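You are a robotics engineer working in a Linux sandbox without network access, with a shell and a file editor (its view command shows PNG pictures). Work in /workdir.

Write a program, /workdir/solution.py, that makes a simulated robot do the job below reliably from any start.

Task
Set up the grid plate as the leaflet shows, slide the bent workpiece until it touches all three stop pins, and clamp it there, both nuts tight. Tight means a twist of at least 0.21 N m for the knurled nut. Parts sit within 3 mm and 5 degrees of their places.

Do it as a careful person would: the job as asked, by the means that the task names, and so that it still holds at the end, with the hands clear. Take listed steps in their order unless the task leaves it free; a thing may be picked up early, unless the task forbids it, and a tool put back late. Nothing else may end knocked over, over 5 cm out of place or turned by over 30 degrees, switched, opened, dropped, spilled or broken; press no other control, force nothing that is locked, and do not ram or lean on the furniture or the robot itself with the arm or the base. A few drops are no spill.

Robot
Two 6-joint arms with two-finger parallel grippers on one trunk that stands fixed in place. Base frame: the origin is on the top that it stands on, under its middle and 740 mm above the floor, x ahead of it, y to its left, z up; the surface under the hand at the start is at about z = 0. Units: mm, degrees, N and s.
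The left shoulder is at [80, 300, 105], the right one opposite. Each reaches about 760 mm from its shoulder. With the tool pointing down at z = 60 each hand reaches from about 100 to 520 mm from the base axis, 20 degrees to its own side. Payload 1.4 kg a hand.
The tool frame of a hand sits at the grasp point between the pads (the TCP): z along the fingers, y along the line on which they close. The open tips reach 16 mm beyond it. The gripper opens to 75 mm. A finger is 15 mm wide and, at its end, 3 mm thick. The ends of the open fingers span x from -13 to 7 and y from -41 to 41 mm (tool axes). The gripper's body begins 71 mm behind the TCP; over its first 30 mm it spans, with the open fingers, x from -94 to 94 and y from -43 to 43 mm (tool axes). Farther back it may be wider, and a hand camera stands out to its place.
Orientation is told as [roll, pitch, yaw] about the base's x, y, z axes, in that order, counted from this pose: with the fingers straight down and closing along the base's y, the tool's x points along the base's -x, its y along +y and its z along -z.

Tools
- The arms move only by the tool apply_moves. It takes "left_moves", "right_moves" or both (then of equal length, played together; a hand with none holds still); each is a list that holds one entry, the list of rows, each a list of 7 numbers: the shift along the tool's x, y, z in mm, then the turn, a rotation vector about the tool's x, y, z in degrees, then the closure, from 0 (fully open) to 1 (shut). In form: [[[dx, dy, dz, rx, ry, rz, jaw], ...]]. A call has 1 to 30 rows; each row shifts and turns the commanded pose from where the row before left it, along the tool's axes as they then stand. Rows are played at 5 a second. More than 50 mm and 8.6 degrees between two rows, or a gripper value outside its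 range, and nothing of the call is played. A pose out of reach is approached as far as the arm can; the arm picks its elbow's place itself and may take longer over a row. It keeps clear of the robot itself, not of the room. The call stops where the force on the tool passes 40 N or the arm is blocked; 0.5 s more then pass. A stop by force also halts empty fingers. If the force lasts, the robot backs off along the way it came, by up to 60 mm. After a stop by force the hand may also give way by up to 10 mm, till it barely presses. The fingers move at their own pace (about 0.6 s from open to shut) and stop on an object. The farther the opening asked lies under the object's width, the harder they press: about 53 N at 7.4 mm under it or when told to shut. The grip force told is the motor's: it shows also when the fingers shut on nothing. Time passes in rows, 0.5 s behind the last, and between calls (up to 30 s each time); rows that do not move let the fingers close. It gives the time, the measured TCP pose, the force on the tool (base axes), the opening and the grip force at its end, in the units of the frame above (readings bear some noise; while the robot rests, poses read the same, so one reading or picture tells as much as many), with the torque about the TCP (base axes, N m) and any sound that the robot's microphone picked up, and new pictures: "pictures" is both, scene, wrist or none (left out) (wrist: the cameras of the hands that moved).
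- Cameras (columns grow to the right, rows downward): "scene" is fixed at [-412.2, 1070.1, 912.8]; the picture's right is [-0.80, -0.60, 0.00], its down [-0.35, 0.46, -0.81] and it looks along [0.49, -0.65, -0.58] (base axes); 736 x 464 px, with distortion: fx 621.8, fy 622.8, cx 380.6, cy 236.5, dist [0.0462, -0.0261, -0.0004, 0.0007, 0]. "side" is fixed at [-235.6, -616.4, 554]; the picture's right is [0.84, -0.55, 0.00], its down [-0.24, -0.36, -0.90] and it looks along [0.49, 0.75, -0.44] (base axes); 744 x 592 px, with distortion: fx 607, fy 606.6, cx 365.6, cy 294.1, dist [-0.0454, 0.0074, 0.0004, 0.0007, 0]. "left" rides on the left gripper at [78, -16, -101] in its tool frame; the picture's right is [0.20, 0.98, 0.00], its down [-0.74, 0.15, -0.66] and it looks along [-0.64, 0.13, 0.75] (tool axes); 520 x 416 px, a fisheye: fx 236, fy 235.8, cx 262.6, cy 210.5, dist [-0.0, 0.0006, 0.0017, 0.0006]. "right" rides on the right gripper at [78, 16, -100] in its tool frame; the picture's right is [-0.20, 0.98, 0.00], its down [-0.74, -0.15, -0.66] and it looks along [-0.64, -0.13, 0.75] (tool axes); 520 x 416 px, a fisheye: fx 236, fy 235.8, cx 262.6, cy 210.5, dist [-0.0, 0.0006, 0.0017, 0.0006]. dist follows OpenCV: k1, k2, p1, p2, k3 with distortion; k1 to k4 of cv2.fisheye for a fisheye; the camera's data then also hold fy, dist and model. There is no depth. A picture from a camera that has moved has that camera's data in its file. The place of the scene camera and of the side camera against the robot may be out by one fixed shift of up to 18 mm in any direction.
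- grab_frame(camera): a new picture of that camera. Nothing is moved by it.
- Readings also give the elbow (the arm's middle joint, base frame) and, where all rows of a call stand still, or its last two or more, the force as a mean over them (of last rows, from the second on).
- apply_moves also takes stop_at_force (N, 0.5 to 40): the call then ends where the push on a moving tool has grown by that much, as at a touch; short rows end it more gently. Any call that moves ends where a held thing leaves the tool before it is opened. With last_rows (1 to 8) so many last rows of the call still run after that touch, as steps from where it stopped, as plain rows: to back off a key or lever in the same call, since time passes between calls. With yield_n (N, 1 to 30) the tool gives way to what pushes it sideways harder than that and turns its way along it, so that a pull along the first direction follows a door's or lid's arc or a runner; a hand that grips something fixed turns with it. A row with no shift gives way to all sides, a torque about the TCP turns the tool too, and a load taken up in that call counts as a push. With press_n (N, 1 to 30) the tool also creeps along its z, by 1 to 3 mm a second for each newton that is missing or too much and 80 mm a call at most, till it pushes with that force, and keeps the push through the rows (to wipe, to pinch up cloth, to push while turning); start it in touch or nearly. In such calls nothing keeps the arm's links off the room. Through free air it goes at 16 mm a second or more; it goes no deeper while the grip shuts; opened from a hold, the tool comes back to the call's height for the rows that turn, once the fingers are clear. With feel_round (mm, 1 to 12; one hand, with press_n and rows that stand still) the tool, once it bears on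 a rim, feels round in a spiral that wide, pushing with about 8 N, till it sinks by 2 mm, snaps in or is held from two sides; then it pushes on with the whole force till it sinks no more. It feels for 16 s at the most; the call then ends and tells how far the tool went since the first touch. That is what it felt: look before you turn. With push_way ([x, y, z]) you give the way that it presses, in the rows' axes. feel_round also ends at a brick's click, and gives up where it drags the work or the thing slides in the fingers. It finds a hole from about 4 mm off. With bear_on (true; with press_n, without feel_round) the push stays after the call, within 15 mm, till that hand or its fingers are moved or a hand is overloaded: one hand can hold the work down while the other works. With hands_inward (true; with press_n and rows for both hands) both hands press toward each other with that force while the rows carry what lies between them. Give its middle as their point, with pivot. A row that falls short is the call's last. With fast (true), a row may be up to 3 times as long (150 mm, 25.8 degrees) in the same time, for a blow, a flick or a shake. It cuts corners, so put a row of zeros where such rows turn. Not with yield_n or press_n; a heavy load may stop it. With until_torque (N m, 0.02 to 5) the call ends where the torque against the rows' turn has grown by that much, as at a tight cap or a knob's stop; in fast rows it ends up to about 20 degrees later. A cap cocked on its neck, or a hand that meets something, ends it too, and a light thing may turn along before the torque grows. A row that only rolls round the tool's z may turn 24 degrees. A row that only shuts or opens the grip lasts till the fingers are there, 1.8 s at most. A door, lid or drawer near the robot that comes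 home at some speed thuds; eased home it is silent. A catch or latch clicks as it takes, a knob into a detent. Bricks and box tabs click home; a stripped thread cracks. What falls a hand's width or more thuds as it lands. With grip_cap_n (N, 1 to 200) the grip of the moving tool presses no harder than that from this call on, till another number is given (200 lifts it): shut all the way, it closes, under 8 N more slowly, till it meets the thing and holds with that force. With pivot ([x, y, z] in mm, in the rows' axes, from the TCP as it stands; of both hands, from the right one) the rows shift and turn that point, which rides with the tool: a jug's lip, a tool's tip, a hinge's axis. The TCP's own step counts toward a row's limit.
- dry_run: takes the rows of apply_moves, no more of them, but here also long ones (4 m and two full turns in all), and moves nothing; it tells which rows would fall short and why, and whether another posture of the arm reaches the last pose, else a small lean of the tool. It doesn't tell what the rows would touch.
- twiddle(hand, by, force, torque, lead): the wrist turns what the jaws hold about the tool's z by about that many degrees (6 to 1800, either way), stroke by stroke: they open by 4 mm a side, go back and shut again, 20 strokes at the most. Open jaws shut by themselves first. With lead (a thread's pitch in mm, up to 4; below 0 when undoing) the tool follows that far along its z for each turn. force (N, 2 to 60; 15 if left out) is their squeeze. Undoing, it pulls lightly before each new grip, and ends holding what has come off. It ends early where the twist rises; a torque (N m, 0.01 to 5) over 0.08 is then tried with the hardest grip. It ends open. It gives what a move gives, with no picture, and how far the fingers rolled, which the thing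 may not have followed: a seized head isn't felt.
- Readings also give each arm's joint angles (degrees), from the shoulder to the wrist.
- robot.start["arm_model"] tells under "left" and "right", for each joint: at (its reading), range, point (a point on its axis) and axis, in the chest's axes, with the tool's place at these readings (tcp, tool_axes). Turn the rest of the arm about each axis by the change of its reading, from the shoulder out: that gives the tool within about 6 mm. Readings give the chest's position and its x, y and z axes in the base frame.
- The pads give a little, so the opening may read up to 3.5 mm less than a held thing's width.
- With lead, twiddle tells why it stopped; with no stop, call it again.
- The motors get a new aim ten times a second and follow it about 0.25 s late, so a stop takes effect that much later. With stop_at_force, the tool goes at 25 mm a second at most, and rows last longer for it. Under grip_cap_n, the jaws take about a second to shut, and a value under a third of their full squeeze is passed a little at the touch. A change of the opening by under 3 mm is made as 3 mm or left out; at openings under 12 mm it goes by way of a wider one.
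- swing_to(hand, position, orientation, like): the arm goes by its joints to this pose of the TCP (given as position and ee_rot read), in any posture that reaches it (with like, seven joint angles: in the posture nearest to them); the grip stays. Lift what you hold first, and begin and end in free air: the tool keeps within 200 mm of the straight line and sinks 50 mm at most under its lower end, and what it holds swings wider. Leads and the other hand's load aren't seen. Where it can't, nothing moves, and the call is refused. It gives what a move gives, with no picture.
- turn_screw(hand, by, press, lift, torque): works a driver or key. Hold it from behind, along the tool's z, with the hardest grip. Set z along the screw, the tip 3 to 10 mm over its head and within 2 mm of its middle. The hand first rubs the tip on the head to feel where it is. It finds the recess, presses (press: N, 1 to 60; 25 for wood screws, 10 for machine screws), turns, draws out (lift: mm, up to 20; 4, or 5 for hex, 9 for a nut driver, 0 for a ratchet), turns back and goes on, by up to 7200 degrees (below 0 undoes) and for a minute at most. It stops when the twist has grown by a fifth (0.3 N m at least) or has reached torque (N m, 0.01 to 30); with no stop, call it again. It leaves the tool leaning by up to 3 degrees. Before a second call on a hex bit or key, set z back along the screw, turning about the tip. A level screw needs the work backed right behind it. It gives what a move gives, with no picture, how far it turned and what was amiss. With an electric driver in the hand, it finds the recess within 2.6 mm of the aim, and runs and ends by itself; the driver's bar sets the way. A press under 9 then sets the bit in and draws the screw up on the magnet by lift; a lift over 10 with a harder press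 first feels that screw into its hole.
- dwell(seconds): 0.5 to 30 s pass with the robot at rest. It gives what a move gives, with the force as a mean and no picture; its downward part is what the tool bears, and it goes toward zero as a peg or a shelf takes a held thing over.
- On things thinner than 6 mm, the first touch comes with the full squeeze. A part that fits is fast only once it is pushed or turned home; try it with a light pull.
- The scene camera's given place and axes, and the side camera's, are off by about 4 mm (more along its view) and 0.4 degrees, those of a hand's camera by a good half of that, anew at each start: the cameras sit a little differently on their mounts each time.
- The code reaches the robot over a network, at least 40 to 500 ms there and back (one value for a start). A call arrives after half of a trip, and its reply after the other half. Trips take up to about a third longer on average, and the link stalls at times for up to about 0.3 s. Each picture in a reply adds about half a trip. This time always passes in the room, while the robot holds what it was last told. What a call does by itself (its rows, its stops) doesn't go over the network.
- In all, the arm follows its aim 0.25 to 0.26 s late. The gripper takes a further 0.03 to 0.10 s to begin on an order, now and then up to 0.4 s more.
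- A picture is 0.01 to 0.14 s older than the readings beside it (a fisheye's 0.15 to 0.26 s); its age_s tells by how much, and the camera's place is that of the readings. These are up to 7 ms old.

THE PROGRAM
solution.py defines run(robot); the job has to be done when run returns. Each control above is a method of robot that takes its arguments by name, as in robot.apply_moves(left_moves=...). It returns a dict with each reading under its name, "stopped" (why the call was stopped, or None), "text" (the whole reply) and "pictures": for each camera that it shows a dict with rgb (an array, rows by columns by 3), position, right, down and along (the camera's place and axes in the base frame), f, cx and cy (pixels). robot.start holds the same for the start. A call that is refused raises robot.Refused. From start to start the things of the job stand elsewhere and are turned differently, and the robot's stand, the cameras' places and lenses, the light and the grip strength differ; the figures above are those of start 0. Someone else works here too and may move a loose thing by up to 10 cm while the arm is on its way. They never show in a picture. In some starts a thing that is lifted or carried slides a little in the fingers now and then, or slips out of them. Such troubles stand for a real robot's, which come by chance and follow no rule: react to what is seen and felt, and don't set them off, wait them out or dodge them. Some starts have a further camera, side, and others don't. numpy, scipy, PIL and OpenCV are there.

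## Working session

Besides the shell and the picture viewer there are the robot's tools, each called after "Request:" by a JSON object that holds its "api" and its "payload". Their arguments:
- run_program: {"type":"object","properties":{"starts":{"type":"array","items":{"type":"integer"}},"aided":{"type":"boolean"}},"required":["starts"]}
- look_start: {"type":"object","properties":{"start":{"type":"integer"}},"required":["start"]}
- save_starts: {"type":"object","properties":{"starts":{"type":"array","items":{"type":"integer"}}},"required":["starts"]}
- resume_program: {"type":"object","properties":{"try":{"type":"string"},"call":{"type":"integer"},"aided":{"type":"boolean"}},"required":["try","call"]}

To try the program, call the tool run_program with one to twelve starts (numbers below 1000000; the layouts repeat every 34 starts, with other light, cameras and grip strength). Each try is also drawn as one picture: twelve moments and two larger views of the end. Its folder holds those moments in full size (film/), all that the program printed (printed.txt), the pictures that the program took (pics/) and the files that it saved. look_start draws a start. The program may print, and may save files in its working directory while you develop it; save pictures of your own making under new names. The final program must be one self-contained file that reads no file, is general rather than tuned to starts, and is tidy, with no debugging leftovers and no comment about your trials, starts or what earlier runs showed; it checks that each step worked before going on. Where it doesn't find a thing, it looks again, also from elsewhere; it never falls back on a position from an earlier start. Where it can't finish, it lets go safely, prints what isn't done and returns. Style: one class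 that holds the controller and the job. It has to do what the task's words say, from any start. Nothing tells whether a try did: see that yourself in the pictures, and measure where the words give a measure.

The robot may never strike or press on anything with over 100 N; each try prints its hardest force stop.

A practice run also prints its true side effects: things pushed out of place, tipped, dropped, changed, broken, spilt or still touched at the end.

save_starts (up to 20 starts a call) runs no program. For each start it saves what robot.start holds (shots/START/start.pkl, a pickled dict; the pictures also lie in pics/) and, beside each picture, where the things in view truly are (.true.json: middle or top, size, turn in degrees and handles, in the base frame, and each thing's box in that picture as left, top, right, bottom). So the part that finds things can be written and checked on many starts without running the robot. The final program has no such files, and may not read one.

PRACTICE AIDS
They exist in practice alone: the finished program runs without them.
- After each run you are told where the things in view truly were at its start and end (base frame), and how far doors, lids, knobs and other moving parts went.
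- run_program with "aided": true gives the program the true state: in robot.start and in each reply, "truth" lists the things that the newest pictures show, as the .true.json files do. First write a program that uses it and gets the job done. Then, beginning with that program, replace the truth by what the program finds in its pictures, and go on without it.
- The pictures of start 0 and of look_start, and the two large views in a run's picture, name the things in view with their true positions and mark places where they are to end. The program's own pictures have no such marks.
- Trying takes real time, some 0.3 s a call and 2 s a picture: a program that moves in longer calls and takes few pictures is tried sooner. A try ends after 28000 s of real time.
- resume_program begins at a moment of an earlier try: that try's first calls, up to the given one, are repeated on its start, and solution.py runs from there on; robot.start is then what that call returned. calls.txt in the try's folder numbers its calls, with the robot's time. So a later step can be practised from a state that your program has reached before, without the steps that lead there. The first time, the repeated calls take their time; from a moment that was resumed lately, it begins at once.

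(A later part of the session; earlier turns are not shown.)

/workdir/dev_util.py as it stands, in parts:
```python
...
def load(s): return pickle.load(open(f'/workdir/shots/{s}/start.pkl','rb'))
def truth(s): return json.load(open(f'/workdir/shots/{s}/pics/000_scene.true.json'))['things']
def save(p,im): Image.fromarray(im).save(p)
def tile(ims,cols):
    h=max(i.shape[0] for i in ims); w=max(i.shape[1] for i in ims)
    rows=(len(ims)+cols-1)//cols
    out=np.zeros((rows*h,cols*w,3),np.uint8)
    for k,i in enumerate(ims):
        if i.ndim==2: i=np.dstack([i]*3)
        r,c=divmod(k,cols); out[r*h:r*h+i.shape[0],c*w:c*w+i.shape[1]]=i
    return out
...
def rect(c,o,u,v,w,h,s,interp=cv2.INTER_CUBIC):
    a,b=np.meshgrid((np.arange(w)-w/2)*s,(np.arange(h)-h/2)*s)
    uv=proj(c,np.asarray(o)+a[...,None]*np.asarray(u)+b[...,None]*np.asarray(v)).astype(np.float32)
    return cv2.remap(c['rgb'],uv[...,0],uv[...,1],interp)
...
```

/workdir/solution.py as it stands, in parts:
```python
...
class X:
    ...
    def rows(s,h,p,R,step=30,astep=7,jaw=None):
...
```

```bash
cd /workdir && cat t_track.py && cat t_fing2.py && cat t_model2.py
```

```text
from dev_util import *
from exp_base import *
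from scipy.optimize import least_squares
from scipy.ndimage import map_coordinates
HOLES=np.array([[x,y,0] for x in range(-120,121,40) for y in range(-80,81,40) if not (y==-80 and abs(x)==40)],float)
def T(R,p):
    M=np.eye(4); M[:3,:3]=R; M[:3,3]=p; return M
def camT(c): 
    U,_,V=np.linalg.svd(np.array([c['right'],c['down'],c['along']]).T); return T(U@V,c['position'])
def withT(c,M):
    c=dict(c); c['position']=M[:3,3]; c['right'],c['down'],c['along']=M[:3,:3].T; return c
def kern(s):
    n=int(10/s); a=np.arange(-n,n+1)*s; r=np.hypot(*np.meshgrid(a,a))
    o=((r>6.8)&(r<9.5))*1.; i=((r>3)&(r<5.6))*1.
    return (o/o.sum()-i/i.sum()).astype(np.float32)
def solve(c,M,P,uv,prior=None):
    def mk(x): return M@T(Rot.from_rotvec(x[:3]/200).as_matrix(),x[3:])
    r=least_squares(lambda x:np.r_[(proj(withT(c,mk(x)),P)-uv).ravel(),x*0.002],np.zeros(6),loss='soft_l1',f_scale=0.4)
    return mk(r.x),np.linalg.norm(r.fun[:-6].reshape(-1,2),axis=1)
def track(c,M,search):
    g=np.log(c['rgb'].astype(np.float32).mean(2)+8); cg=dict(c); cg['rgb']=g
    for sr in search:
        s=1.0; im=rect(withT(cg,M),[0,0,0],[1,0,0],[0,1,0],360,280,s,cv2.INTER_LINEAR)
        sc=cv2.filter2D(im,-1,kern(s)); P=[];Q=[]
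        for h in HOLES:
            u=proj(withT(c,M),h)
            if not(6<u[0]<514 and 6<u[1]<410) or np.hypot(u[0]-262,u[1]-210)>250: continue
            x,y=int(h[0]+180),int(h[1]+140); w=sc[y-sr:y+sr+1,x-sr:x+sr+1]; j,i=np.unravel_index(w.argmax(),w.shape)
            if w[j,i]<0.25 or min(i,j)==0 or max(i,j)==2*sr: continue
            dx=0.5*(w[j,i-1]-w[j,i+1])/(w[j,i-1]-2*w[j,i]+w[j,i+1]); dy=0.5*(w[j-1,i]-w[j+1,i])/(w[j-1,i]-2*w[j,i]+w[j+1,i])
            P.append(h);Q.append(h+[i-sr+dx,j-sr+dy,0])
        if len(P)<6: return None,0,9
        P=np.array(P); uv=proj(withT(c,M),np.array(Q)); M2,e=solve(c,M,P,uv); k=e<max(1.0,2.5*np.median(e)); M,e=solve(c,M2,P[k],uv[k])
    return M,k.sum(),np.sqrt((e**2).mean())
if __name__=='__main__':
    TP=T(Rot.from_euler('z',-90,degrees=True).as_matrix(),[310,80,18]); out=[]
    for i in range(52):
        h='left' if i<26 else 'right'; L=rep('006_start19',i); c=L['pictures'][h]; C=camT(c)
        C0=C if h=="left" else T(Rot.from_rotvec([-5,.7,.7],degrees=True).as_matrix()@C[:3,:3],C[:3,3]+[9,-7,-4]); M,n,e=track(c,np.linalg.inv(TP)@C0,(15,6,3))
        if M is None: print(i,'fail'); continue
        W=TP@M; Tt=T(rpy(*L[h+'_ee_rot']),L[h+'_position']); Wt=W@np.linalg.inv(C)@Tt
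        print(i,n,round(e,2),'dcam',(W[:3,3]-C[:3,3]).round(1),'dtcp',(Wt[:3,3]-Tt[:3,3]).round(1),'drot',Rot.from_matrix(W[:3,:3]@C[:3,:3].T).as_rotvec(degrees=True).round(1))
        out.append((h,i,n,e,M,C,Tt,np.array(L[h+'_joint angles']),L[h+'_wrist_force'],L[h+'_wrist_torque']))
    pickle.dump(out,open('tmp/cal19.pkl','wb'))
from t_track import *
def mount(h):
    s=1 if h=='left' else -1
    al=np.array([-0.643,0.133*s,0.754]); al/=np.linalg.norm(al); rt=np.array([0.203*s,0.979,0]); rt-=al*(al@rt); rt/=np.linalg.norm(rt)
    return T(np.array([rt,np.cross(al,rt),al]).T,[78.25,-16.2*s,-100.4])
def curves(g,w):
    x0,x1,t0,s1,s2,dx,dz=g; out=[]
    for sg in (1,-1):
        a=np.array([[x0,w/2+t0+s1*d+s2*d*d,16-d] for d in np.arange(2,32,2.)])
        b=np.array([[x0+(x1-x0)*f,w/2,16] for f in np.linspace(.15,.85,5)])
        c=np.array([[x1-d,w/2,16-dx*d-dz*d*d] for d in np.arange(3,45,3.)])
        t=np.array([[x0,w/2+t0*f,16] for f in (.35,.5,.65)])
        for k in (a,b,c,t): out.append(k*[1,sg,1])
    return out
def meas(c,M,cs,w,reach):
    img=cv2.GaussianBlur(np.sqrt(c['rgb'].astype(np.float32)),(0,0),0.7); cc=withT(c,M); U=[];N=[]
    for j,k in enumerate(cs):
        u=proj(cc,k); t=np.gradient(u,axis=0); n=t[:,::-1]*[1,-1]; n/=np.linalg.norm(n,axis=1)[:,None]
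        ins=proj(cc,np.array([0,np.sign(k[0,1])*(w/2+5),-8])); n*=np.sign(np.sum((u.mean(0)-ins)*n.mean(0))); U.append(u);N.append(n)
    U=np.vstack(U);N=np.vstack(N); s=np.arange(-reach-1,reach+1.1,.5); P=(U[:,None]+N[:,None]*s[None,:,None]).astype(np.float32)
    v=cv2.remap(img,P[...,0],P[...,1],cv2.INTER_LINEAR); f=v.mean(2)+2*np.abs(v[...,1]-v[...,0]); g=f[:,4:]-f[:,:-4]; i=np.clip(g.argmax(1),1,g.shape[1]-2); r=np.arange(len(U))
    a,b,d=g[r,i-1],g[r,i],g[r,i+1]; off=s[i+2]+.5*np.clip(.5*(a-d)/np.minimum(a-2*b+d,-1e-6),-1,1)
    return U+N*off[:,None],N,np.clip(b/1.5,0,1)*(b>0.5)
data=[(h,load(s)['pictures'][h],75.) for s in range(34) for h in ('left','right')]
g=np.array([6,-9,3,.3,.005,.8,0]); off=np.zeros((68,3))
def Mx(h,o): M=mount(h); M[:3,3]+=o; return M
for it,reach in enumerate((12,8,5,4,3,2,2)):
    obs=[meas(c,Mx(h,o),curves(g,w),w,reach) for (h,c,w),o in zip(data,off)]
    def res1(g,o,i):
        h,c,w=data[i]; U,N,W=obs[i]; return W*np.sum((proj(withT(c,Mx(h,o)),np.vstack(curves(g,w)))-U)*N,1)
    for rep_ in range(2):
        for i in range(68): off[i]=least_squares(lambda o:np.r_[res1(g,o,i),o*.05],off[i],loss='cauchy',f_scale=max(.4,reach/4)).x
        m=np.median(off,0)*[1,0,1]; off-=m
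        g=least_squares(lambda g:np.concatenate([res1(g,off[i],i) for i in range(0,68)]),g,loss='cauchy',f_scale=max(.4,reach/4),x_scale=[1,1,1,.05,.002,.05,.002],max_nfev=8).x
    e=np.concatenate([res1(g,off[i],i)[obs[i][2]>.9] for i in range(68)]); print(g.round(4),m.round(2),off.mean(0).round(2),off.std(0).round(2),np.median(np.abs(e)).round(2))
print(off[:2].round(1),off[38:40].round(1)); print(np.linalg.norm(off,axis=1).round(1))
ims=[]
for i in (0,1,8,9,38,39):
    h,c,w=data[i]; x0,y0,x1,y1,s=160,155,360,275,3
    im=cv2.resize(c['rgb'][y0:y1,x0:x1],None,fx=s,fy=s,interpolation=cv2.INTER_CUBIC); im=(255*(im/255.)**0.55).astype(np.uint8)
    for u in proj(withT(c,Mx(h,off[i])),np.vstack(curves(g,w))): cv2.circle(im,(int((u[0]+.5-x0)*s),int((u[1]+.5-y0)*s)),1,(255,0,0),-1)
    ims.append(im)
save('tmp/a.png',tile(ims,2))
from t_track import *
D=pickle.load(open('tmp/cal19.pkl','rb')); st=load(19)
def E(x): return T(Rot.from_rotvec(x[3:6],degrees=True).as_matrix(),x[:3])
K={h:Kin(st['arm_model'][h],np.array(st['chest position'])) for h in ('left','right')}
def q7(x): return np.array([x[0],x[1],0,x[2],x[3],x[4],x[5]])
def grav(k,q):
    p,R,P,A=k.fk(q,True); pts=[(P[1]+P[2])/2,(P[2]+P[3])/2,P[4],P[5]+(p-P[5])*0.2]; m=[1.4,1.0,0.7,0.8]; first=[1,2,3,5]
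    return np.array([sum(mm*np.dot(np.cross(c-P[j],[0,0,-9.81e-3]),A[j]) for c,mm,f in zip(pts,m,first) if f>=j) for j in range(6)])
rows=[]
for i,r in enumerate(D):
    if r[2]<15: continue
    k=K[r[0]]; p,R,P,A=k.fk(r[7],True); C=r[5]; 
    J=np.vstack([np.cross(A,C[:3,3]-P).T*np.pi/180,A.T])
    sg=np.sign((r[7]-D[i-1][7])[k.idx])*(np.abs(r[7]-D[i-1][7])[k.idx]>1) if i%26 else np.zeros(6)
    F=np.array(r[8]);Tq=np.array(r[9]); tau=np.cross(A,p-P)@F/1000+A@Tq
    rows.append(dict(h=r[0],k=k,q=r[7],C=C,M=r[4],J=J,sg=sg,G=grav(k,r[7]),tau=tau,P=P,A=A,p=p))
def run(name,terms,scale=False,links=False):
    nt=len(terms); na=6+6*nt+(6 if links else 0)
    def res(x,raw=False):
        o=[]; TP=T(Rot.from_euler('z',-90+x[3],degrees=True).as_matrix(),x[:3]+[310,80,18])
        for r in rows:
            y=x[5:5+na] if r['h']=='left' else x[5+na:]
            dq=sum(y[6+6*j:12+6*j]*t(r) for j,t in enumerate(terms))
            p0,R0_=r['k'].fk(r['q']); p1,R1=r['k'].fk(r['q']+q7(dq))
            W=T(R1,p1)@np.linalg.inv(T(R0_,p0))@r['C']@E(y[:6]); M=r['M'].copy(); M[:3,3]*=1+x[4]*0.01*scale; Wm=TP@M
            if links:
                l=y[-6:]; P=r['P']; u=lambda v:v/np.linalg.norm(v)
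                W[:3,3]+=l[0]*u(P[2]-P[1])+l[1]*u(P[3]-P[2])+l[2]*u(P[4]-P[3])+l[3:]
            d=Rot.from_matrix(W[:3,:3]@Wm[:3,:3].T).as_rotvec(degrees=True)
            pv=TP[:3,3]; dp=(W@np.linalg.inv(Wm)@np.r_[r['p'],1])[:3]-r['p']
            o.append(np.r_[dp,d*3])
        return np.array(o) if raw else np.r_[np.ravel(o),x*0.05]
    s=least_squares(res,np.zeros(5+2*na)); e=res(s.x,True).std(0)/[1,1,1,3,3,3]
    print(name,e.round(2),'plate',s.x[:5].round(1)); print('  L',s.x[5:5+na].round(2).tolist()); print('  R',s.x[5+na:].round(2).tolist())
one=lambda r:1
run('jo',[one]); run('jo+scale',[one],True); run('jo+links',[one],False,True)
run('jo+grav',[one,lambda r:r['G']]); run('jo+bl',[one,lambda r:r['sg']]); run('jo+tau',[one,lambda r:r['tau']])
run('jo+grav+bl+links',[one,lambda r:r['G'],lambda r:r['sg']],False,True)
```

View /workdir/start0/pics/000_scene.png

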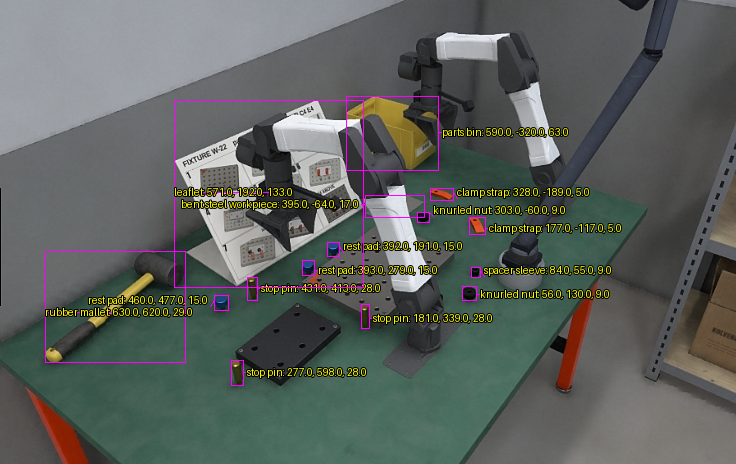

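View /workdir/start0/pics/000_left.png

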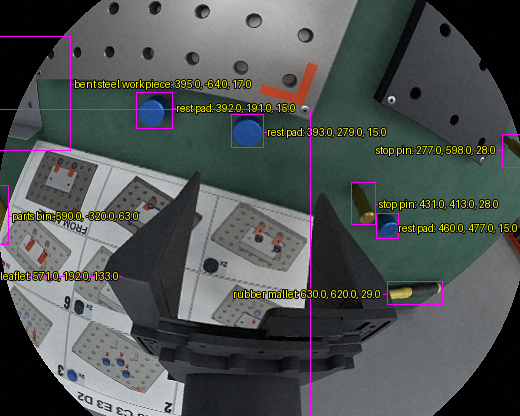

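```bash
cd /workdir && ls runs runs/005_start0 runs/005_start0/* | head -80; ls tmp; python3 -c "
from dev_util import *
for t in truth(0): print(t)
s=load(0); print(s.keys()); print(s['arm_model']['left'])
"
```

```text
runs/005_start0/calls.txt
runs/005_start0/film.png
runs/005_start0/printed.txt
runs/005_start0/rep000.pkl
runs/005_start0/rep001.pkl
runs/005_start0/rep002.pkl
runs/005_start0/rep003.pkl
runs/005_start0/rep004.pkl
runs/005_start0/rep005.pkl
runs/005_start0/rep006.pkl
runs/005_start0/rep007.pkl
runs/005_start0/rep008.pkl
runs/005_start0/rep009.pkl
runs/005_start0/rep010.pkl
runs/005_start0/solution.py

runs:
003_start4
004_start0
005_start0
006_start19
007_start19

runs/005_start0:
calls.txt
film
film.png
pics
printed.txt
rep000.pkl
rep001.pkl
rep002.pkl
rep003.pkl
rep004.pkl
rep005.pkl
rep006.pkl
rep007.pkl
rep008.pkl
rep009.pkl
rep010.pkl
solution.py

runs/005_start0/film:
00_0s.png
01_6s.png
02_6s.png
03_12s.png
04_12s.png
05_17s.png
06_17s.png
07_24s.png
08_24s.png
09_26s.png
10_26s.png
11_27s.png

runs/005_start0/pics:
000_left.json
000_left.png
000_right.json
000_right.png
000_scene.json
000_scene.png
000_side.json
000_side.png
003_left.json
003_left.png
005_left.json
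005_left.png
006_left.json
006_left.png
007_left.json
007_left.png
009_left.json
009_left.png
010_left.json
010_left.png
011_left.json
011_left.png
013_left.json
a.png
b.png
cal19.pkl
{'name': 'rest pad', 'centre': [460.0, 477.0, 15.0], 'size': [26.0, 26.0, 29.0], 'yaw': -156.0, 'tilt': 0, 'foot_top_z': [0.0, 29.0], 'box': [214, 295, 228, 310]}
{'name': 'rest pad', 'centre': [392.0, 191.0, 15.0], 'size': [26.0, 26.0, 29.0], 'yaw': 142.0, 'tilt': 0, 'foot_top_z': [0.0, 29.0], 'box': [327, 242, 339, 256]}
{'name': 'rest pad', 'centre': [393.0, 279.0, 15.0], 'size': [26.0, 26.0, 29.0], 'yaw': 138.0, 'tilt': 0, 'foot_top_z': [0.0, 29.0], 'box': [302, 260, 314, 275]}
{'name': 'stop pin', 'centre': [277.0, 598.0, 28.0], 'size': [16.0, 16.0, 56.0], 'yaw': -51.0, 'tilt': 0, 'foot_top_z': [0.0, 56.0], 'box': [231, 360, 243, 385]}
{'name': 'stop pin', 'centre': [181.0, 339.0, 28.0], 'size': [16.0, 16.0, 56.0], 'yaw': 46.0, 'tilt': 0, 'foot_top_z': [0.0, 56.0], 'box': [361, 304, 369, 328]}
{'name': 'stop pin', 'centre': [431.0, 413.0, 28.0], 'size': [16.0, 16.0, 56.0], 'yaw': 0.0, 'tilt': 0, 'foot_top_z': [0.0, 56.0], 'box': [247, 277, 257, 300]}
{'name': 'bent steel workpiece', 'centre': [395.0, -64.0, 17.0], 'size': [140.0, 90.0, 34.0], 'yaw': -92.0, 'tilt': 0, 'foot_top_z': [0.0, 34.0], 'box': [365, 195, 424, 217]}
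{'name': 'spacer sleeve', 'centre': [84.0, 55.0, 9.0], 'size': [19.0, 18.0, 17.0], 'yaw': -154.0, 'tilt': 0, 'foot_top_z': [0.0, 17.0], 'box': [471, 267, 480, 277]}
{'name': 'clamp strap', 'centre': [328.0, -189.0, 5.0], 'size': [22.0, 59.0, 10.0], 'yaw': 97.0, 'tilt': 0, 'foot_top_z': [0.0, 10.0], 'box': [430, 188, 453, 200]}
{'name': 'spacer sleeve', 'centre': [101.0, 182.0, 9.0], 'size': [19.0, 18.0, 17.0], 'yaw': 32.0, 'tilt': 0, 'foot_top_z': [0.0, 17.0]}
{'name': 'clamp strap', 'centre': [177.0, -117.0, 5.0], 'size': [22.0, 59.0, 10.0], 'yaw': 48.0, 'tilt': 0, 'foot_top_z': [0.0, 10.0], 'box': [469, 217, 485, 234]}
{'name': 'knurled nut', 'centre': [303.0, -60.0, 9.0], 'size': [30.0, 30.0, 17.0], 'yaw': 98.0, 'tilt': 0, 'foot_top_z': [0.0, 17.0], 'box': [417, 212, 429, 222]}
{'name': 'knurled nut', 'centre': [56.0, 130.0, 9.0], 'size': [30.0, 30.0, 17.0], 'yaw': 21.0, 'tilt': 0, 'foot_top_z': [0.0, 17.0], 'box': [462, 286, 476, 300]}
{'name': 'leaflet', 'centre': [571.0, 192.0, 133.0], 'size': [420.0, 193.0, 265.0], 'yaw': -94.0, 'tilt': 0, 'foot_top_z': [0.0, 265.0], 'box': [174, 100, 363, 287]}
{'name': 'parts bin', 'centre': [590.0, -320.0, 63.0], 'size': [150.0, 235.0, 125.0], 'yaw': -87.0, 'tilt': 0, 'foot_top_z': [0.0, 125.0], 'handles': [[476.0, -326.0, 65.0]], 'box': [346, 96, 438, 170]}
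{'name': 'rubber mallet', 'centre': [630.0, 620.0, 29.0], 'size': [319.0, 101.0, 58.0], 'yaw': -82.0, 'tilt': 0, 'foot_top_z': [0.0, 58.0], 'handles': [[616.0, 719.0, 15.0]], 'box': [45, 251, 185, 362]}
dict_keys(['stopped', 'text', 't', 'left_position', 'left_ee_rot', 'left_wrist_force', 'left_wrist_torque', 'left_width', 'left_gripper_force', 'left_joint angles', 'left_elbow', 'right_position', 'right_ee_rot', 'right_wrist_force', 'right_wrist_torque', 'right_width', 'right_gripper_force', 'right_joint angles', 'right_elbow', 'chest position', 'chest axes', 'pictures', 'arm_model'])
{'at': [0.5, 25.28, 0.0, 76.12, 80.23, 89.45, 0.63], 'range': [[-148.0, 173.0], [-88.0, 118.0], [0.0, 0.0], [2.0, 175.0], [-88.0, 88.0], [2.0, 178.0], [-118.0, 118.0]], 'point': [[60.0, 300.0, -40.9], [80.0, 299.8, 0.0], [80.0, 299.8, 0.0], [192.7, 298.8, 238.8], [444.7, 296.6, 249.2], [482.1, 296.3, 174.1], [441.6, 296.3, 139.9]], 'axis': [[0.0, 0.0, -1.0], [0.0087, 1.0, 0.0], [0.0, 0.0, 0.0], [0.0087, 1.0, 0.0], [0.0087, 1.0, 0.0], [0.9996, -0.0087, -0.0284], [0.0285, 0.0094, 0.9996]], 'slides': [False, False, False, False, False, False, False], 'tcp': [393.9, 295.0, 10.2], 'tool_axes': [[-0.9996, -0.0023, 0.0285], [-0.0026, 1.0, -0.0093], [-0.0285, -0.0094, -0.9996]]}
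```

```bash
cd /workdir && python3 -c "
from dev_util import *
ims=[]
for run in ('004_start0','005_start0'):
  import glob
  for f in sorted(glob.glob(f'runs/{run}/rep*.pkl')):
    L=pickle.load(open(f,'rb'))
    for k,c in L['pictures'].items():
        im=c['rgb'].copy(); cv2.putText(im,f[5:],(5,20),0,.6,(255,0,0),2); ims.append(cv2.resize(im,(390,312)))
save('tmp/a.png',tile(ims,5)); print(len(ims))
"
```

```text
26
```

View /workdir/tmp/a.png

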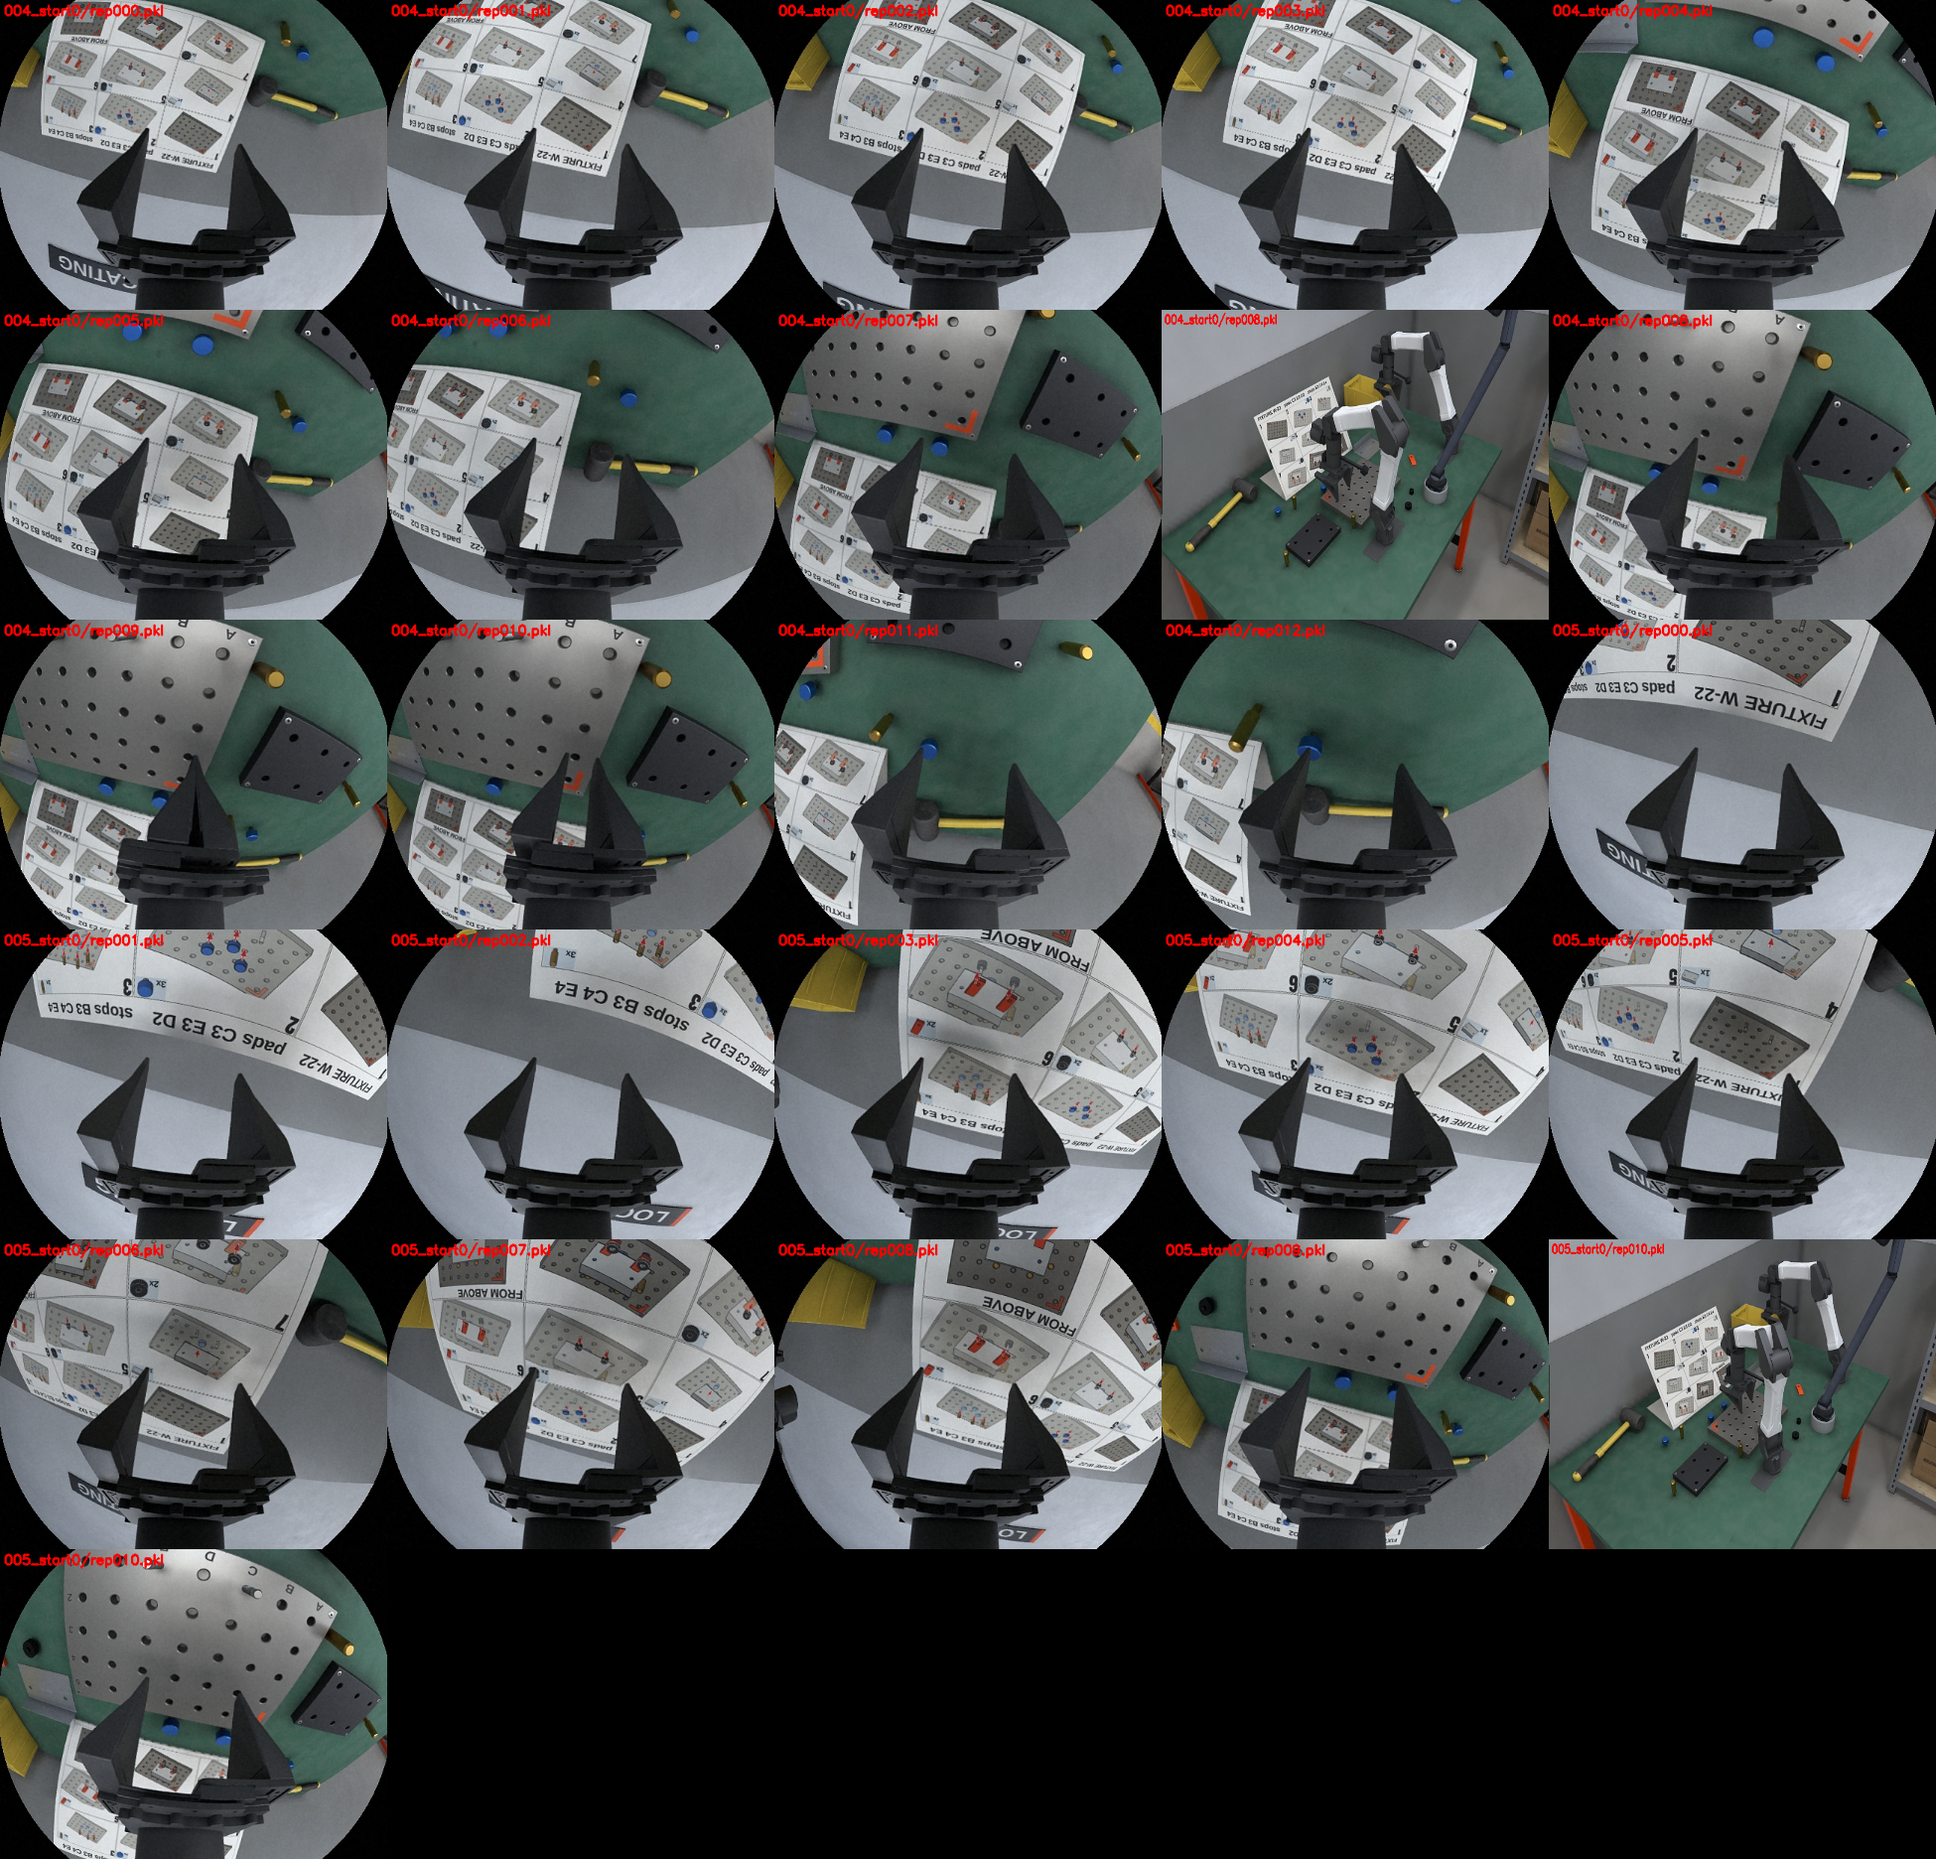

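```bash
cd /workdir && cat > t_leaf.py <<'EOF'
from dev_util import *
import sys
ims=[]
for s in range(34):
    S=load(s); t=[t for t in truth(s) if t['name']=='leaflet'][0]
    a=np.radians(t['yaw']); u=np.array([np.cos(a),np.sin(a),0]); n=np.array([-np.sin(a),np.cos(a),0])
    if u[1]>0: u=-u;n=-n
    c=np.array([*t['centre'][:2],0.]); foot=c-96*n; up=np.sin(np.radians(32))*n+[0,0,np.cos(np.radians(32))]
    row=[]
    for k in ('scene','side'):
        if k in S['pictures']: row.append(rect(S['pictures'][k],foot+up*290,u,-up,480,70,1.0))
        else: row.append(np.zeros((70,480,3),np.uint8))
    im=np.hstack(row).copy(); cv2.putText(im,str(s),(2,14),0,.5,(255,0,0),2); ims.append(im)
save('tmp/a.png',tile(ims,2))
EOF
python3 t_leaf.py
```

```text
(no output)
```

View /workdir/tmp/a.png

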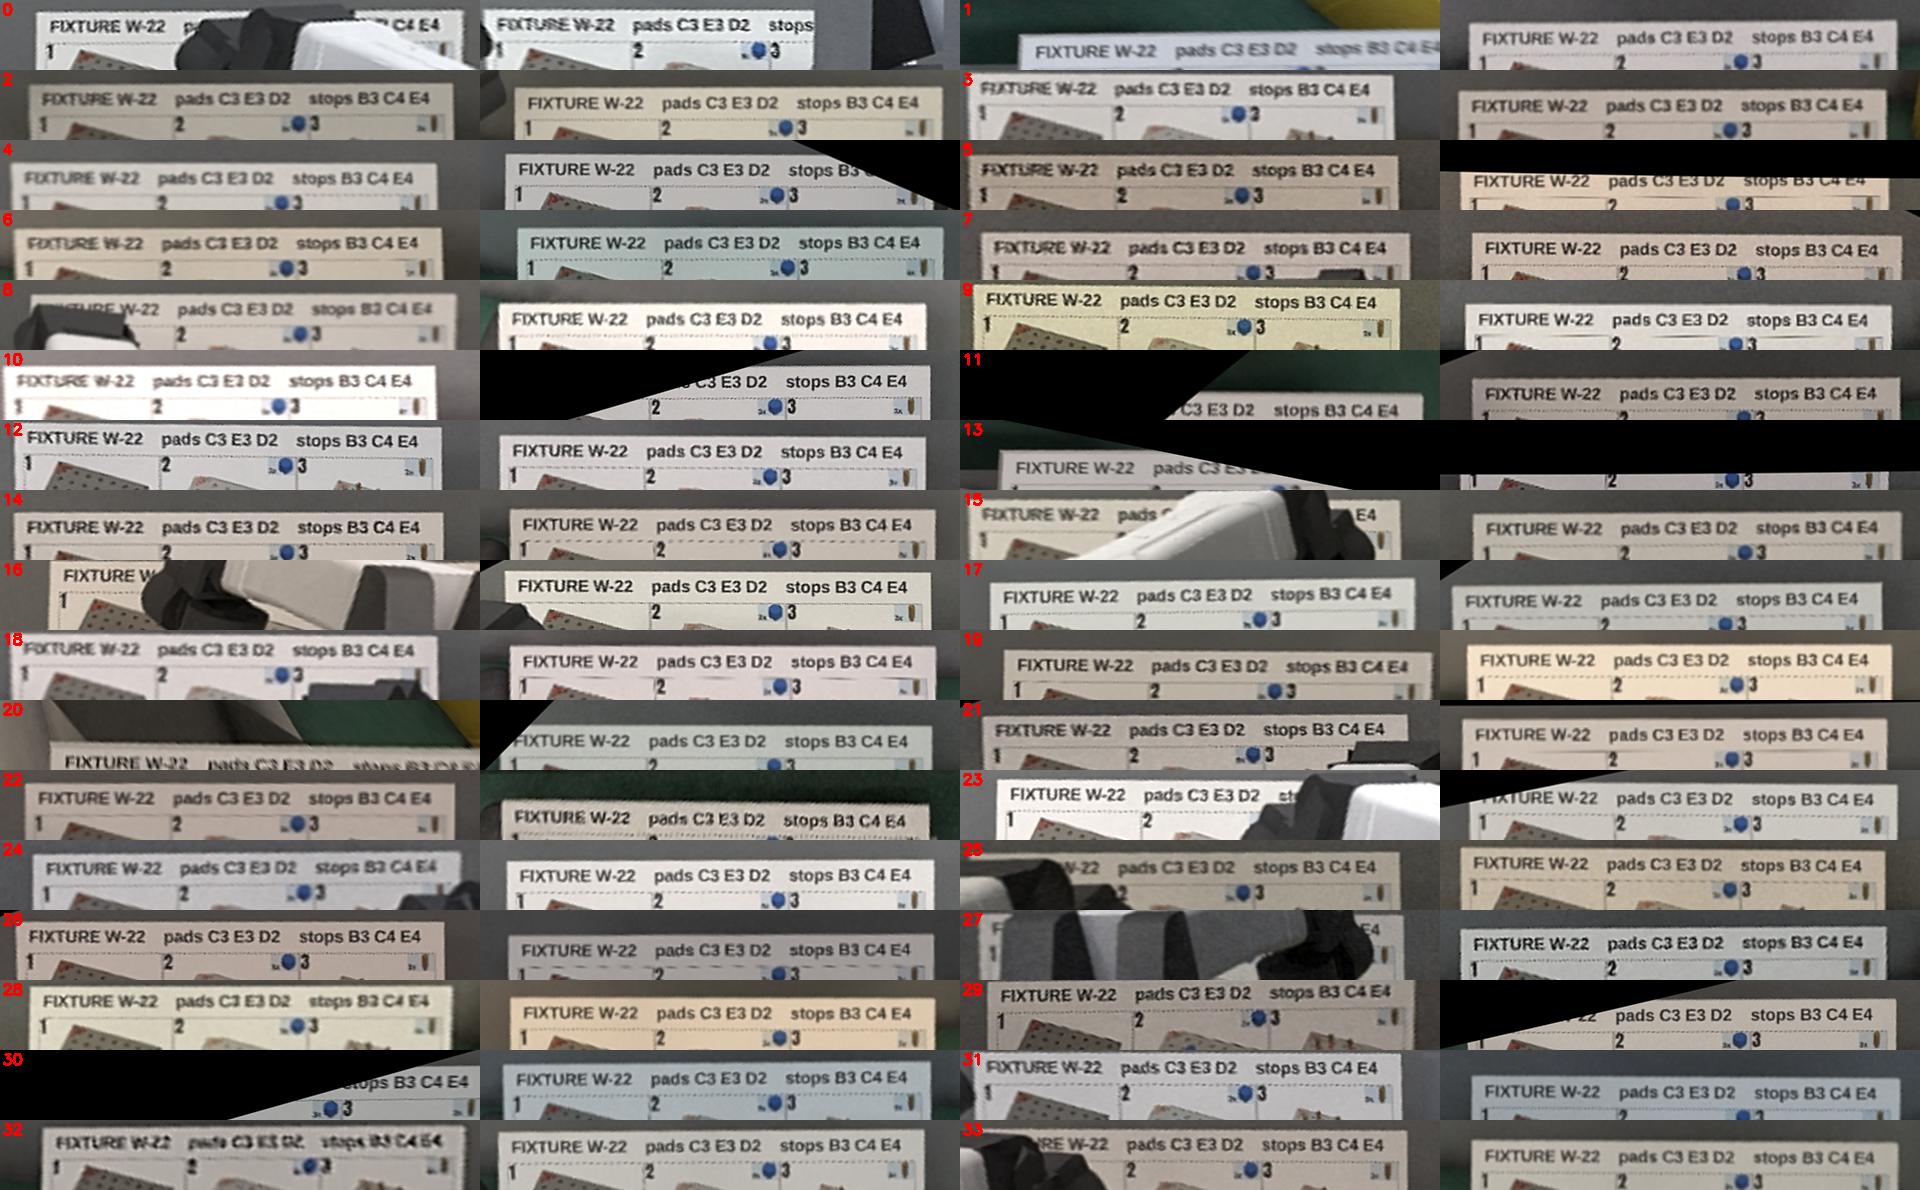

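```bash
cd /workdir && mkdir -p src && cat > src/a_geo.py <<'EOF'
"""Sets up fixture W-22 on the grid plate and clamps the bent workpiece in it.

Units are mm and degrees. Poses are 4x4 matrices. The world frame is the base frame as the
hand cameras see it once they are calibrated on the plate's holes; the bench top is z = 0.
"""
from types import SimpleNamespace as Record

import cv2
import numpy as np
from scipy.optimize import least_squares
from scipy.spatial.transform import Rotation

X, Y, Z = np.eye(3)
DOWN = np.diag([-1.0, 1.0, -1.0])

# The arms. Joint angles are counted alike on both sides, from the pose with the tool down.
SIDE = {"left": 1, "right": -1}
UPPER_ARM, FOREARM, WRIST_DROP = 264.0, np.array([245.0, 0, 60]), 74.0
WRIST_TO_TCP = np.array([44.0, 0, 166.3])
JOINT_LOW = np.array([-148.0, -88, -88, -178, -88, -118])
JOINT_HIGH = np.array([148.0, 118, 85, -2, 88, 118])


def turn(axis, angle):
    """Rotation matrices about one axis, one for each angle."""
    a = np.radians(np.asarray(angle, float))[..., None, None]
    k = np.cross(np.eye(3), axis)
    return np.eye(3) + np.sin(a) * k + (1 - np.cos(a)) * (k @ k)


def pose(rotation=np.eye(3), position=(0, 0, 0)):
    rotation, position = np.asarray(rotation), np.asarray(position, float)
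    out = np.zeros(np.broadcast_shapes(rotation.shape[:-2], position.shape[:-1]) + (4, 4))
    out[..., :3, :3], out[..., :3, 3], out[..., 3, 3] = rotation, position, 1
    return out


def nudge(change):
    """The pose of a shift and a rotation vector."""
    return pose(Rotation.from_rotvec(change[3:6], degrees=True).as_matrix(), change[:3])


def as_change(t):
    return np.concatenate([t[..., :3, 3], Rotation.from_matrix(t[..., :3, :3]).as_rotvec(degrees=True)], -1)


def shifted(t, shift):
    return pose(t[..., :3, :3], t[..., :3, 3] + shift)


def place(t, points):
    """Points given in a pose's own axes, told in the outer frame."""
    return points @ np.swapaxes(t[..., :3, :3], -1, -2) + (t[..., None, :3, 3] if t.ndim > 2 else t[:3, 3])


def unit(v):
    return v / (np.linalg.norm(v, axis=-1, keepdims=True) + 1e-12)


def chain(side, q):
    """The tool's pose, and each joint's place and axis, for joint angles q."""
    q = np.asarray(q, float)
    swing = turn(Z, q[..., 0])
    upper, fore, hand = (swing @ turn(Y, q[..., 1:n].sum(-1)) for n in (2, 3, 4))
    tool = hand @ turn(X, q[..., 4]) @ turn(Z, q[..., 5]) @ DOWN
    base = np.array([60.0, 300 * side, 105]) + 0 * q[..., :3]
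    shoulder = base + 20 * swing[..., 0]
    elbow = shoulder + UPPER_ARM * upper[..., 2]
    knuckle = elbow + fore @ FOREARM
    wrist = knuckle - WRIST_DROP * hand[..., 2]
    joints = np.stack([base, shoulder, elbow, knuckle, wrist, wrist], -2)
    axes = np.stack([swing[..., 2], swing[..., 1], swing[..., 1], swing[..., 1], hand[..., 0], -tool[..., 2]], -2)
    return pose(tool, wrist + tool @ WRIST_TO_TCP), joints, axes


def joints_for(side, t):
    """Joint angles, elbow up, for tool poses; NaN where the arm is too short."""
    wrist = t[..., :3, 3] - t[..., :3, :3] @ WRIST_TO_TCP - [60, 300 * side, 105]
    swing = np.degrees(np.arctan2(wrist[..., 1], wrist[..., 0]))
    m = turn(Z, -swing) @ t[..., :3, :3] @ DOWN
    pitch = np.arctan2(m[..., 0, 2], m[..., 2, 2])
    out = np.hypot(wrist[..., 0], wrist[..., 1]) - 20 + WRIST_DROP * np.sin(pitch)
    up = wrist[..., 2] + WRIST_DROP * np.cos(pitch)
    span, fore = np.hypot(out, up), np.linalg.norm(FOREARM)
    with np.errstate(invalid="ignore"):
        bend = np.arccos((span ** 2 - UPPER_ARM ** 2 - fore ** 2) / (2 * UPPER_ARM * fore))
    lean = np.arctan2(out, up) - np.arctan2(fore * np.sin(bend), UPPER_ARM + fore * np.cos(bend))
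    elbow = bend - np.arctan2(FOREARM[0], FOREARM[2])
    rest = [lean, elbow, pitch - lean - elbow, -np.arcsin(np.clip(m[..., 1, 2], -1, 1)),
            np.arctan2(m[..., 1, 0], m[..., 1, 1])]
    return np.stack([swing, *np.degrees(rest)], -1)

EOF
cat > exp1.py <<'EOF'
import pickle
def run(robot):
    rng=np.random.default_rng(1); log=[]
    def read(L,h): return pose(Rotation.from_euler('xyz',L[h+'_ee_rot'],degrees=True).as_matrix()@DOWN,L[h+'_position'])
    cmd={}
    for h,s in SIDE.items():
        L=robot.swing_to(hand=h,position=[330,300*s,150],orientation=[0,-15,0]); print(L['text'])
        cmd[h]=joints_for(s,pose(turn(Y,-15)@DOWN,[330,300*s,150])); print(cmd[h].round(2),joints_for(s,read(L,h)).round(2))
    def go(tg,tag):
        n=int(max(1,*[np.ceil(np.abs(tg[h]-cmd[h]).max()/3) for h in SIDE])); rows={}
        for h,s in SIDE.items():
            T=chain(s,np.linspace(cmd[h],tg[h],n+1))[0]; r=as_change(np.linalg.inv(T[:-1])@T[1:]); rows[h]=np.c_[r,np.zeros(n)].tolist()+[[0]*7]*2
        while rows['left']:
            L=robot.apply_moves(left_moves=[rows['left'][:30]],right_moves=[rows['right'][:30]],pictures='none'); rows={h:rows[h][30:] for h in rows}
            if L['stopped']: print('STOP',L['text'])
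        for h,s in SIDE.items():
            cmd[h]=tg[h]; log.append((h,tag,tg[h],joints_for(s,read(L,h)),L[h+'_wrist_force'],L[h+'_wrist_torque'],L.get(h+'_mean force')))
        return L
    for k in range(14):
        tg={}
        for h,s in SIDE.items():
            while True:
                T=pose(turn(Z,rng.uniform(-50,50))@turn(Y,rng.uniform(-35,5))@turn(X,rng.uniform(-20,20))@DOWN,[rng.uniform(250,370),s*rng.uniform(200,480),rng.uniform(125,200)])
                q=joints_for(s,T)
                if np.all(q>JOINT_LOW+6) and np.all(q<JOINT_HIGH-6): break
            tg[h]=q
        L=go(tg,'big')
        if k%4==0:
            d=rng.choice([-1,1],6)
            for j in range(12): L=go({h:cmd[h]+d*0.25 for h in SIDE},'small')
    print(L['text'])
    pickle.dump(log,open('log.pkl','wb'))
EOF
cat src/a_geo.py exp1.py > solution.py; python3 -c "
exec(open('src/a_geo.py').read())
from dev_util import load
S=load(0)
for h,s in SIDE.items():
    T=pose(Rotation.from_euler('xyz',S[h+'_ee_rot'],degrees=True).as_matrix()@DOWN,S[h+'_position']); q=joints_for(s,T); print(q.round(2),S[h+'_joint angles'],np.abs(chain(s,q)[0]-T).max())
q=np.random.uniform(-40,0,(5,6)); print(np.abs(joints_for(1,chain(1,q)[0])-q).max())
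print(S['pictures']['left'].keys(), {k:v for k,v in S['pictures']['left'].items() if k!='rgb'})
"
```

```text
[ -0.52  25.22 -13.8   -9.82  -0.52   0.62] [0.5, 25.3, 0.0, 76.1, 80.2, 89.4, 0.6] 5.684341886080802e-14
[  0.48  26.32 -16.32  -8.2    0.42  -0.58] [0.5, 26.2, 0.0, 73.8, 81.7, 89.6, 0.6] 5.684341886080802e-14
7.460698725481052e-14
dict_keys(['position', 'right', 'down', 'along', 'f', 'cx', 'cy', 'fy', 'dist', 'model', 'age_s', 'rgb']) {'position': array([318.6, 279.3, 217.9]), 'right': array([-0.206 ,  0.9786, -0.0029]), 'down': array([0.7567, 0.1613, 0.6336]), 'along': array([ 0.6204,  0.1283, -0.7737]), 'f': 236.0, 'cx': 262.6, 'cy': 210.5, 'fy': 235.8, 'dist': array([-0.    ,  0.0006,  0.0017,  0.0006]), 'model': 'fisheye', 'age_s': 0.227}
```

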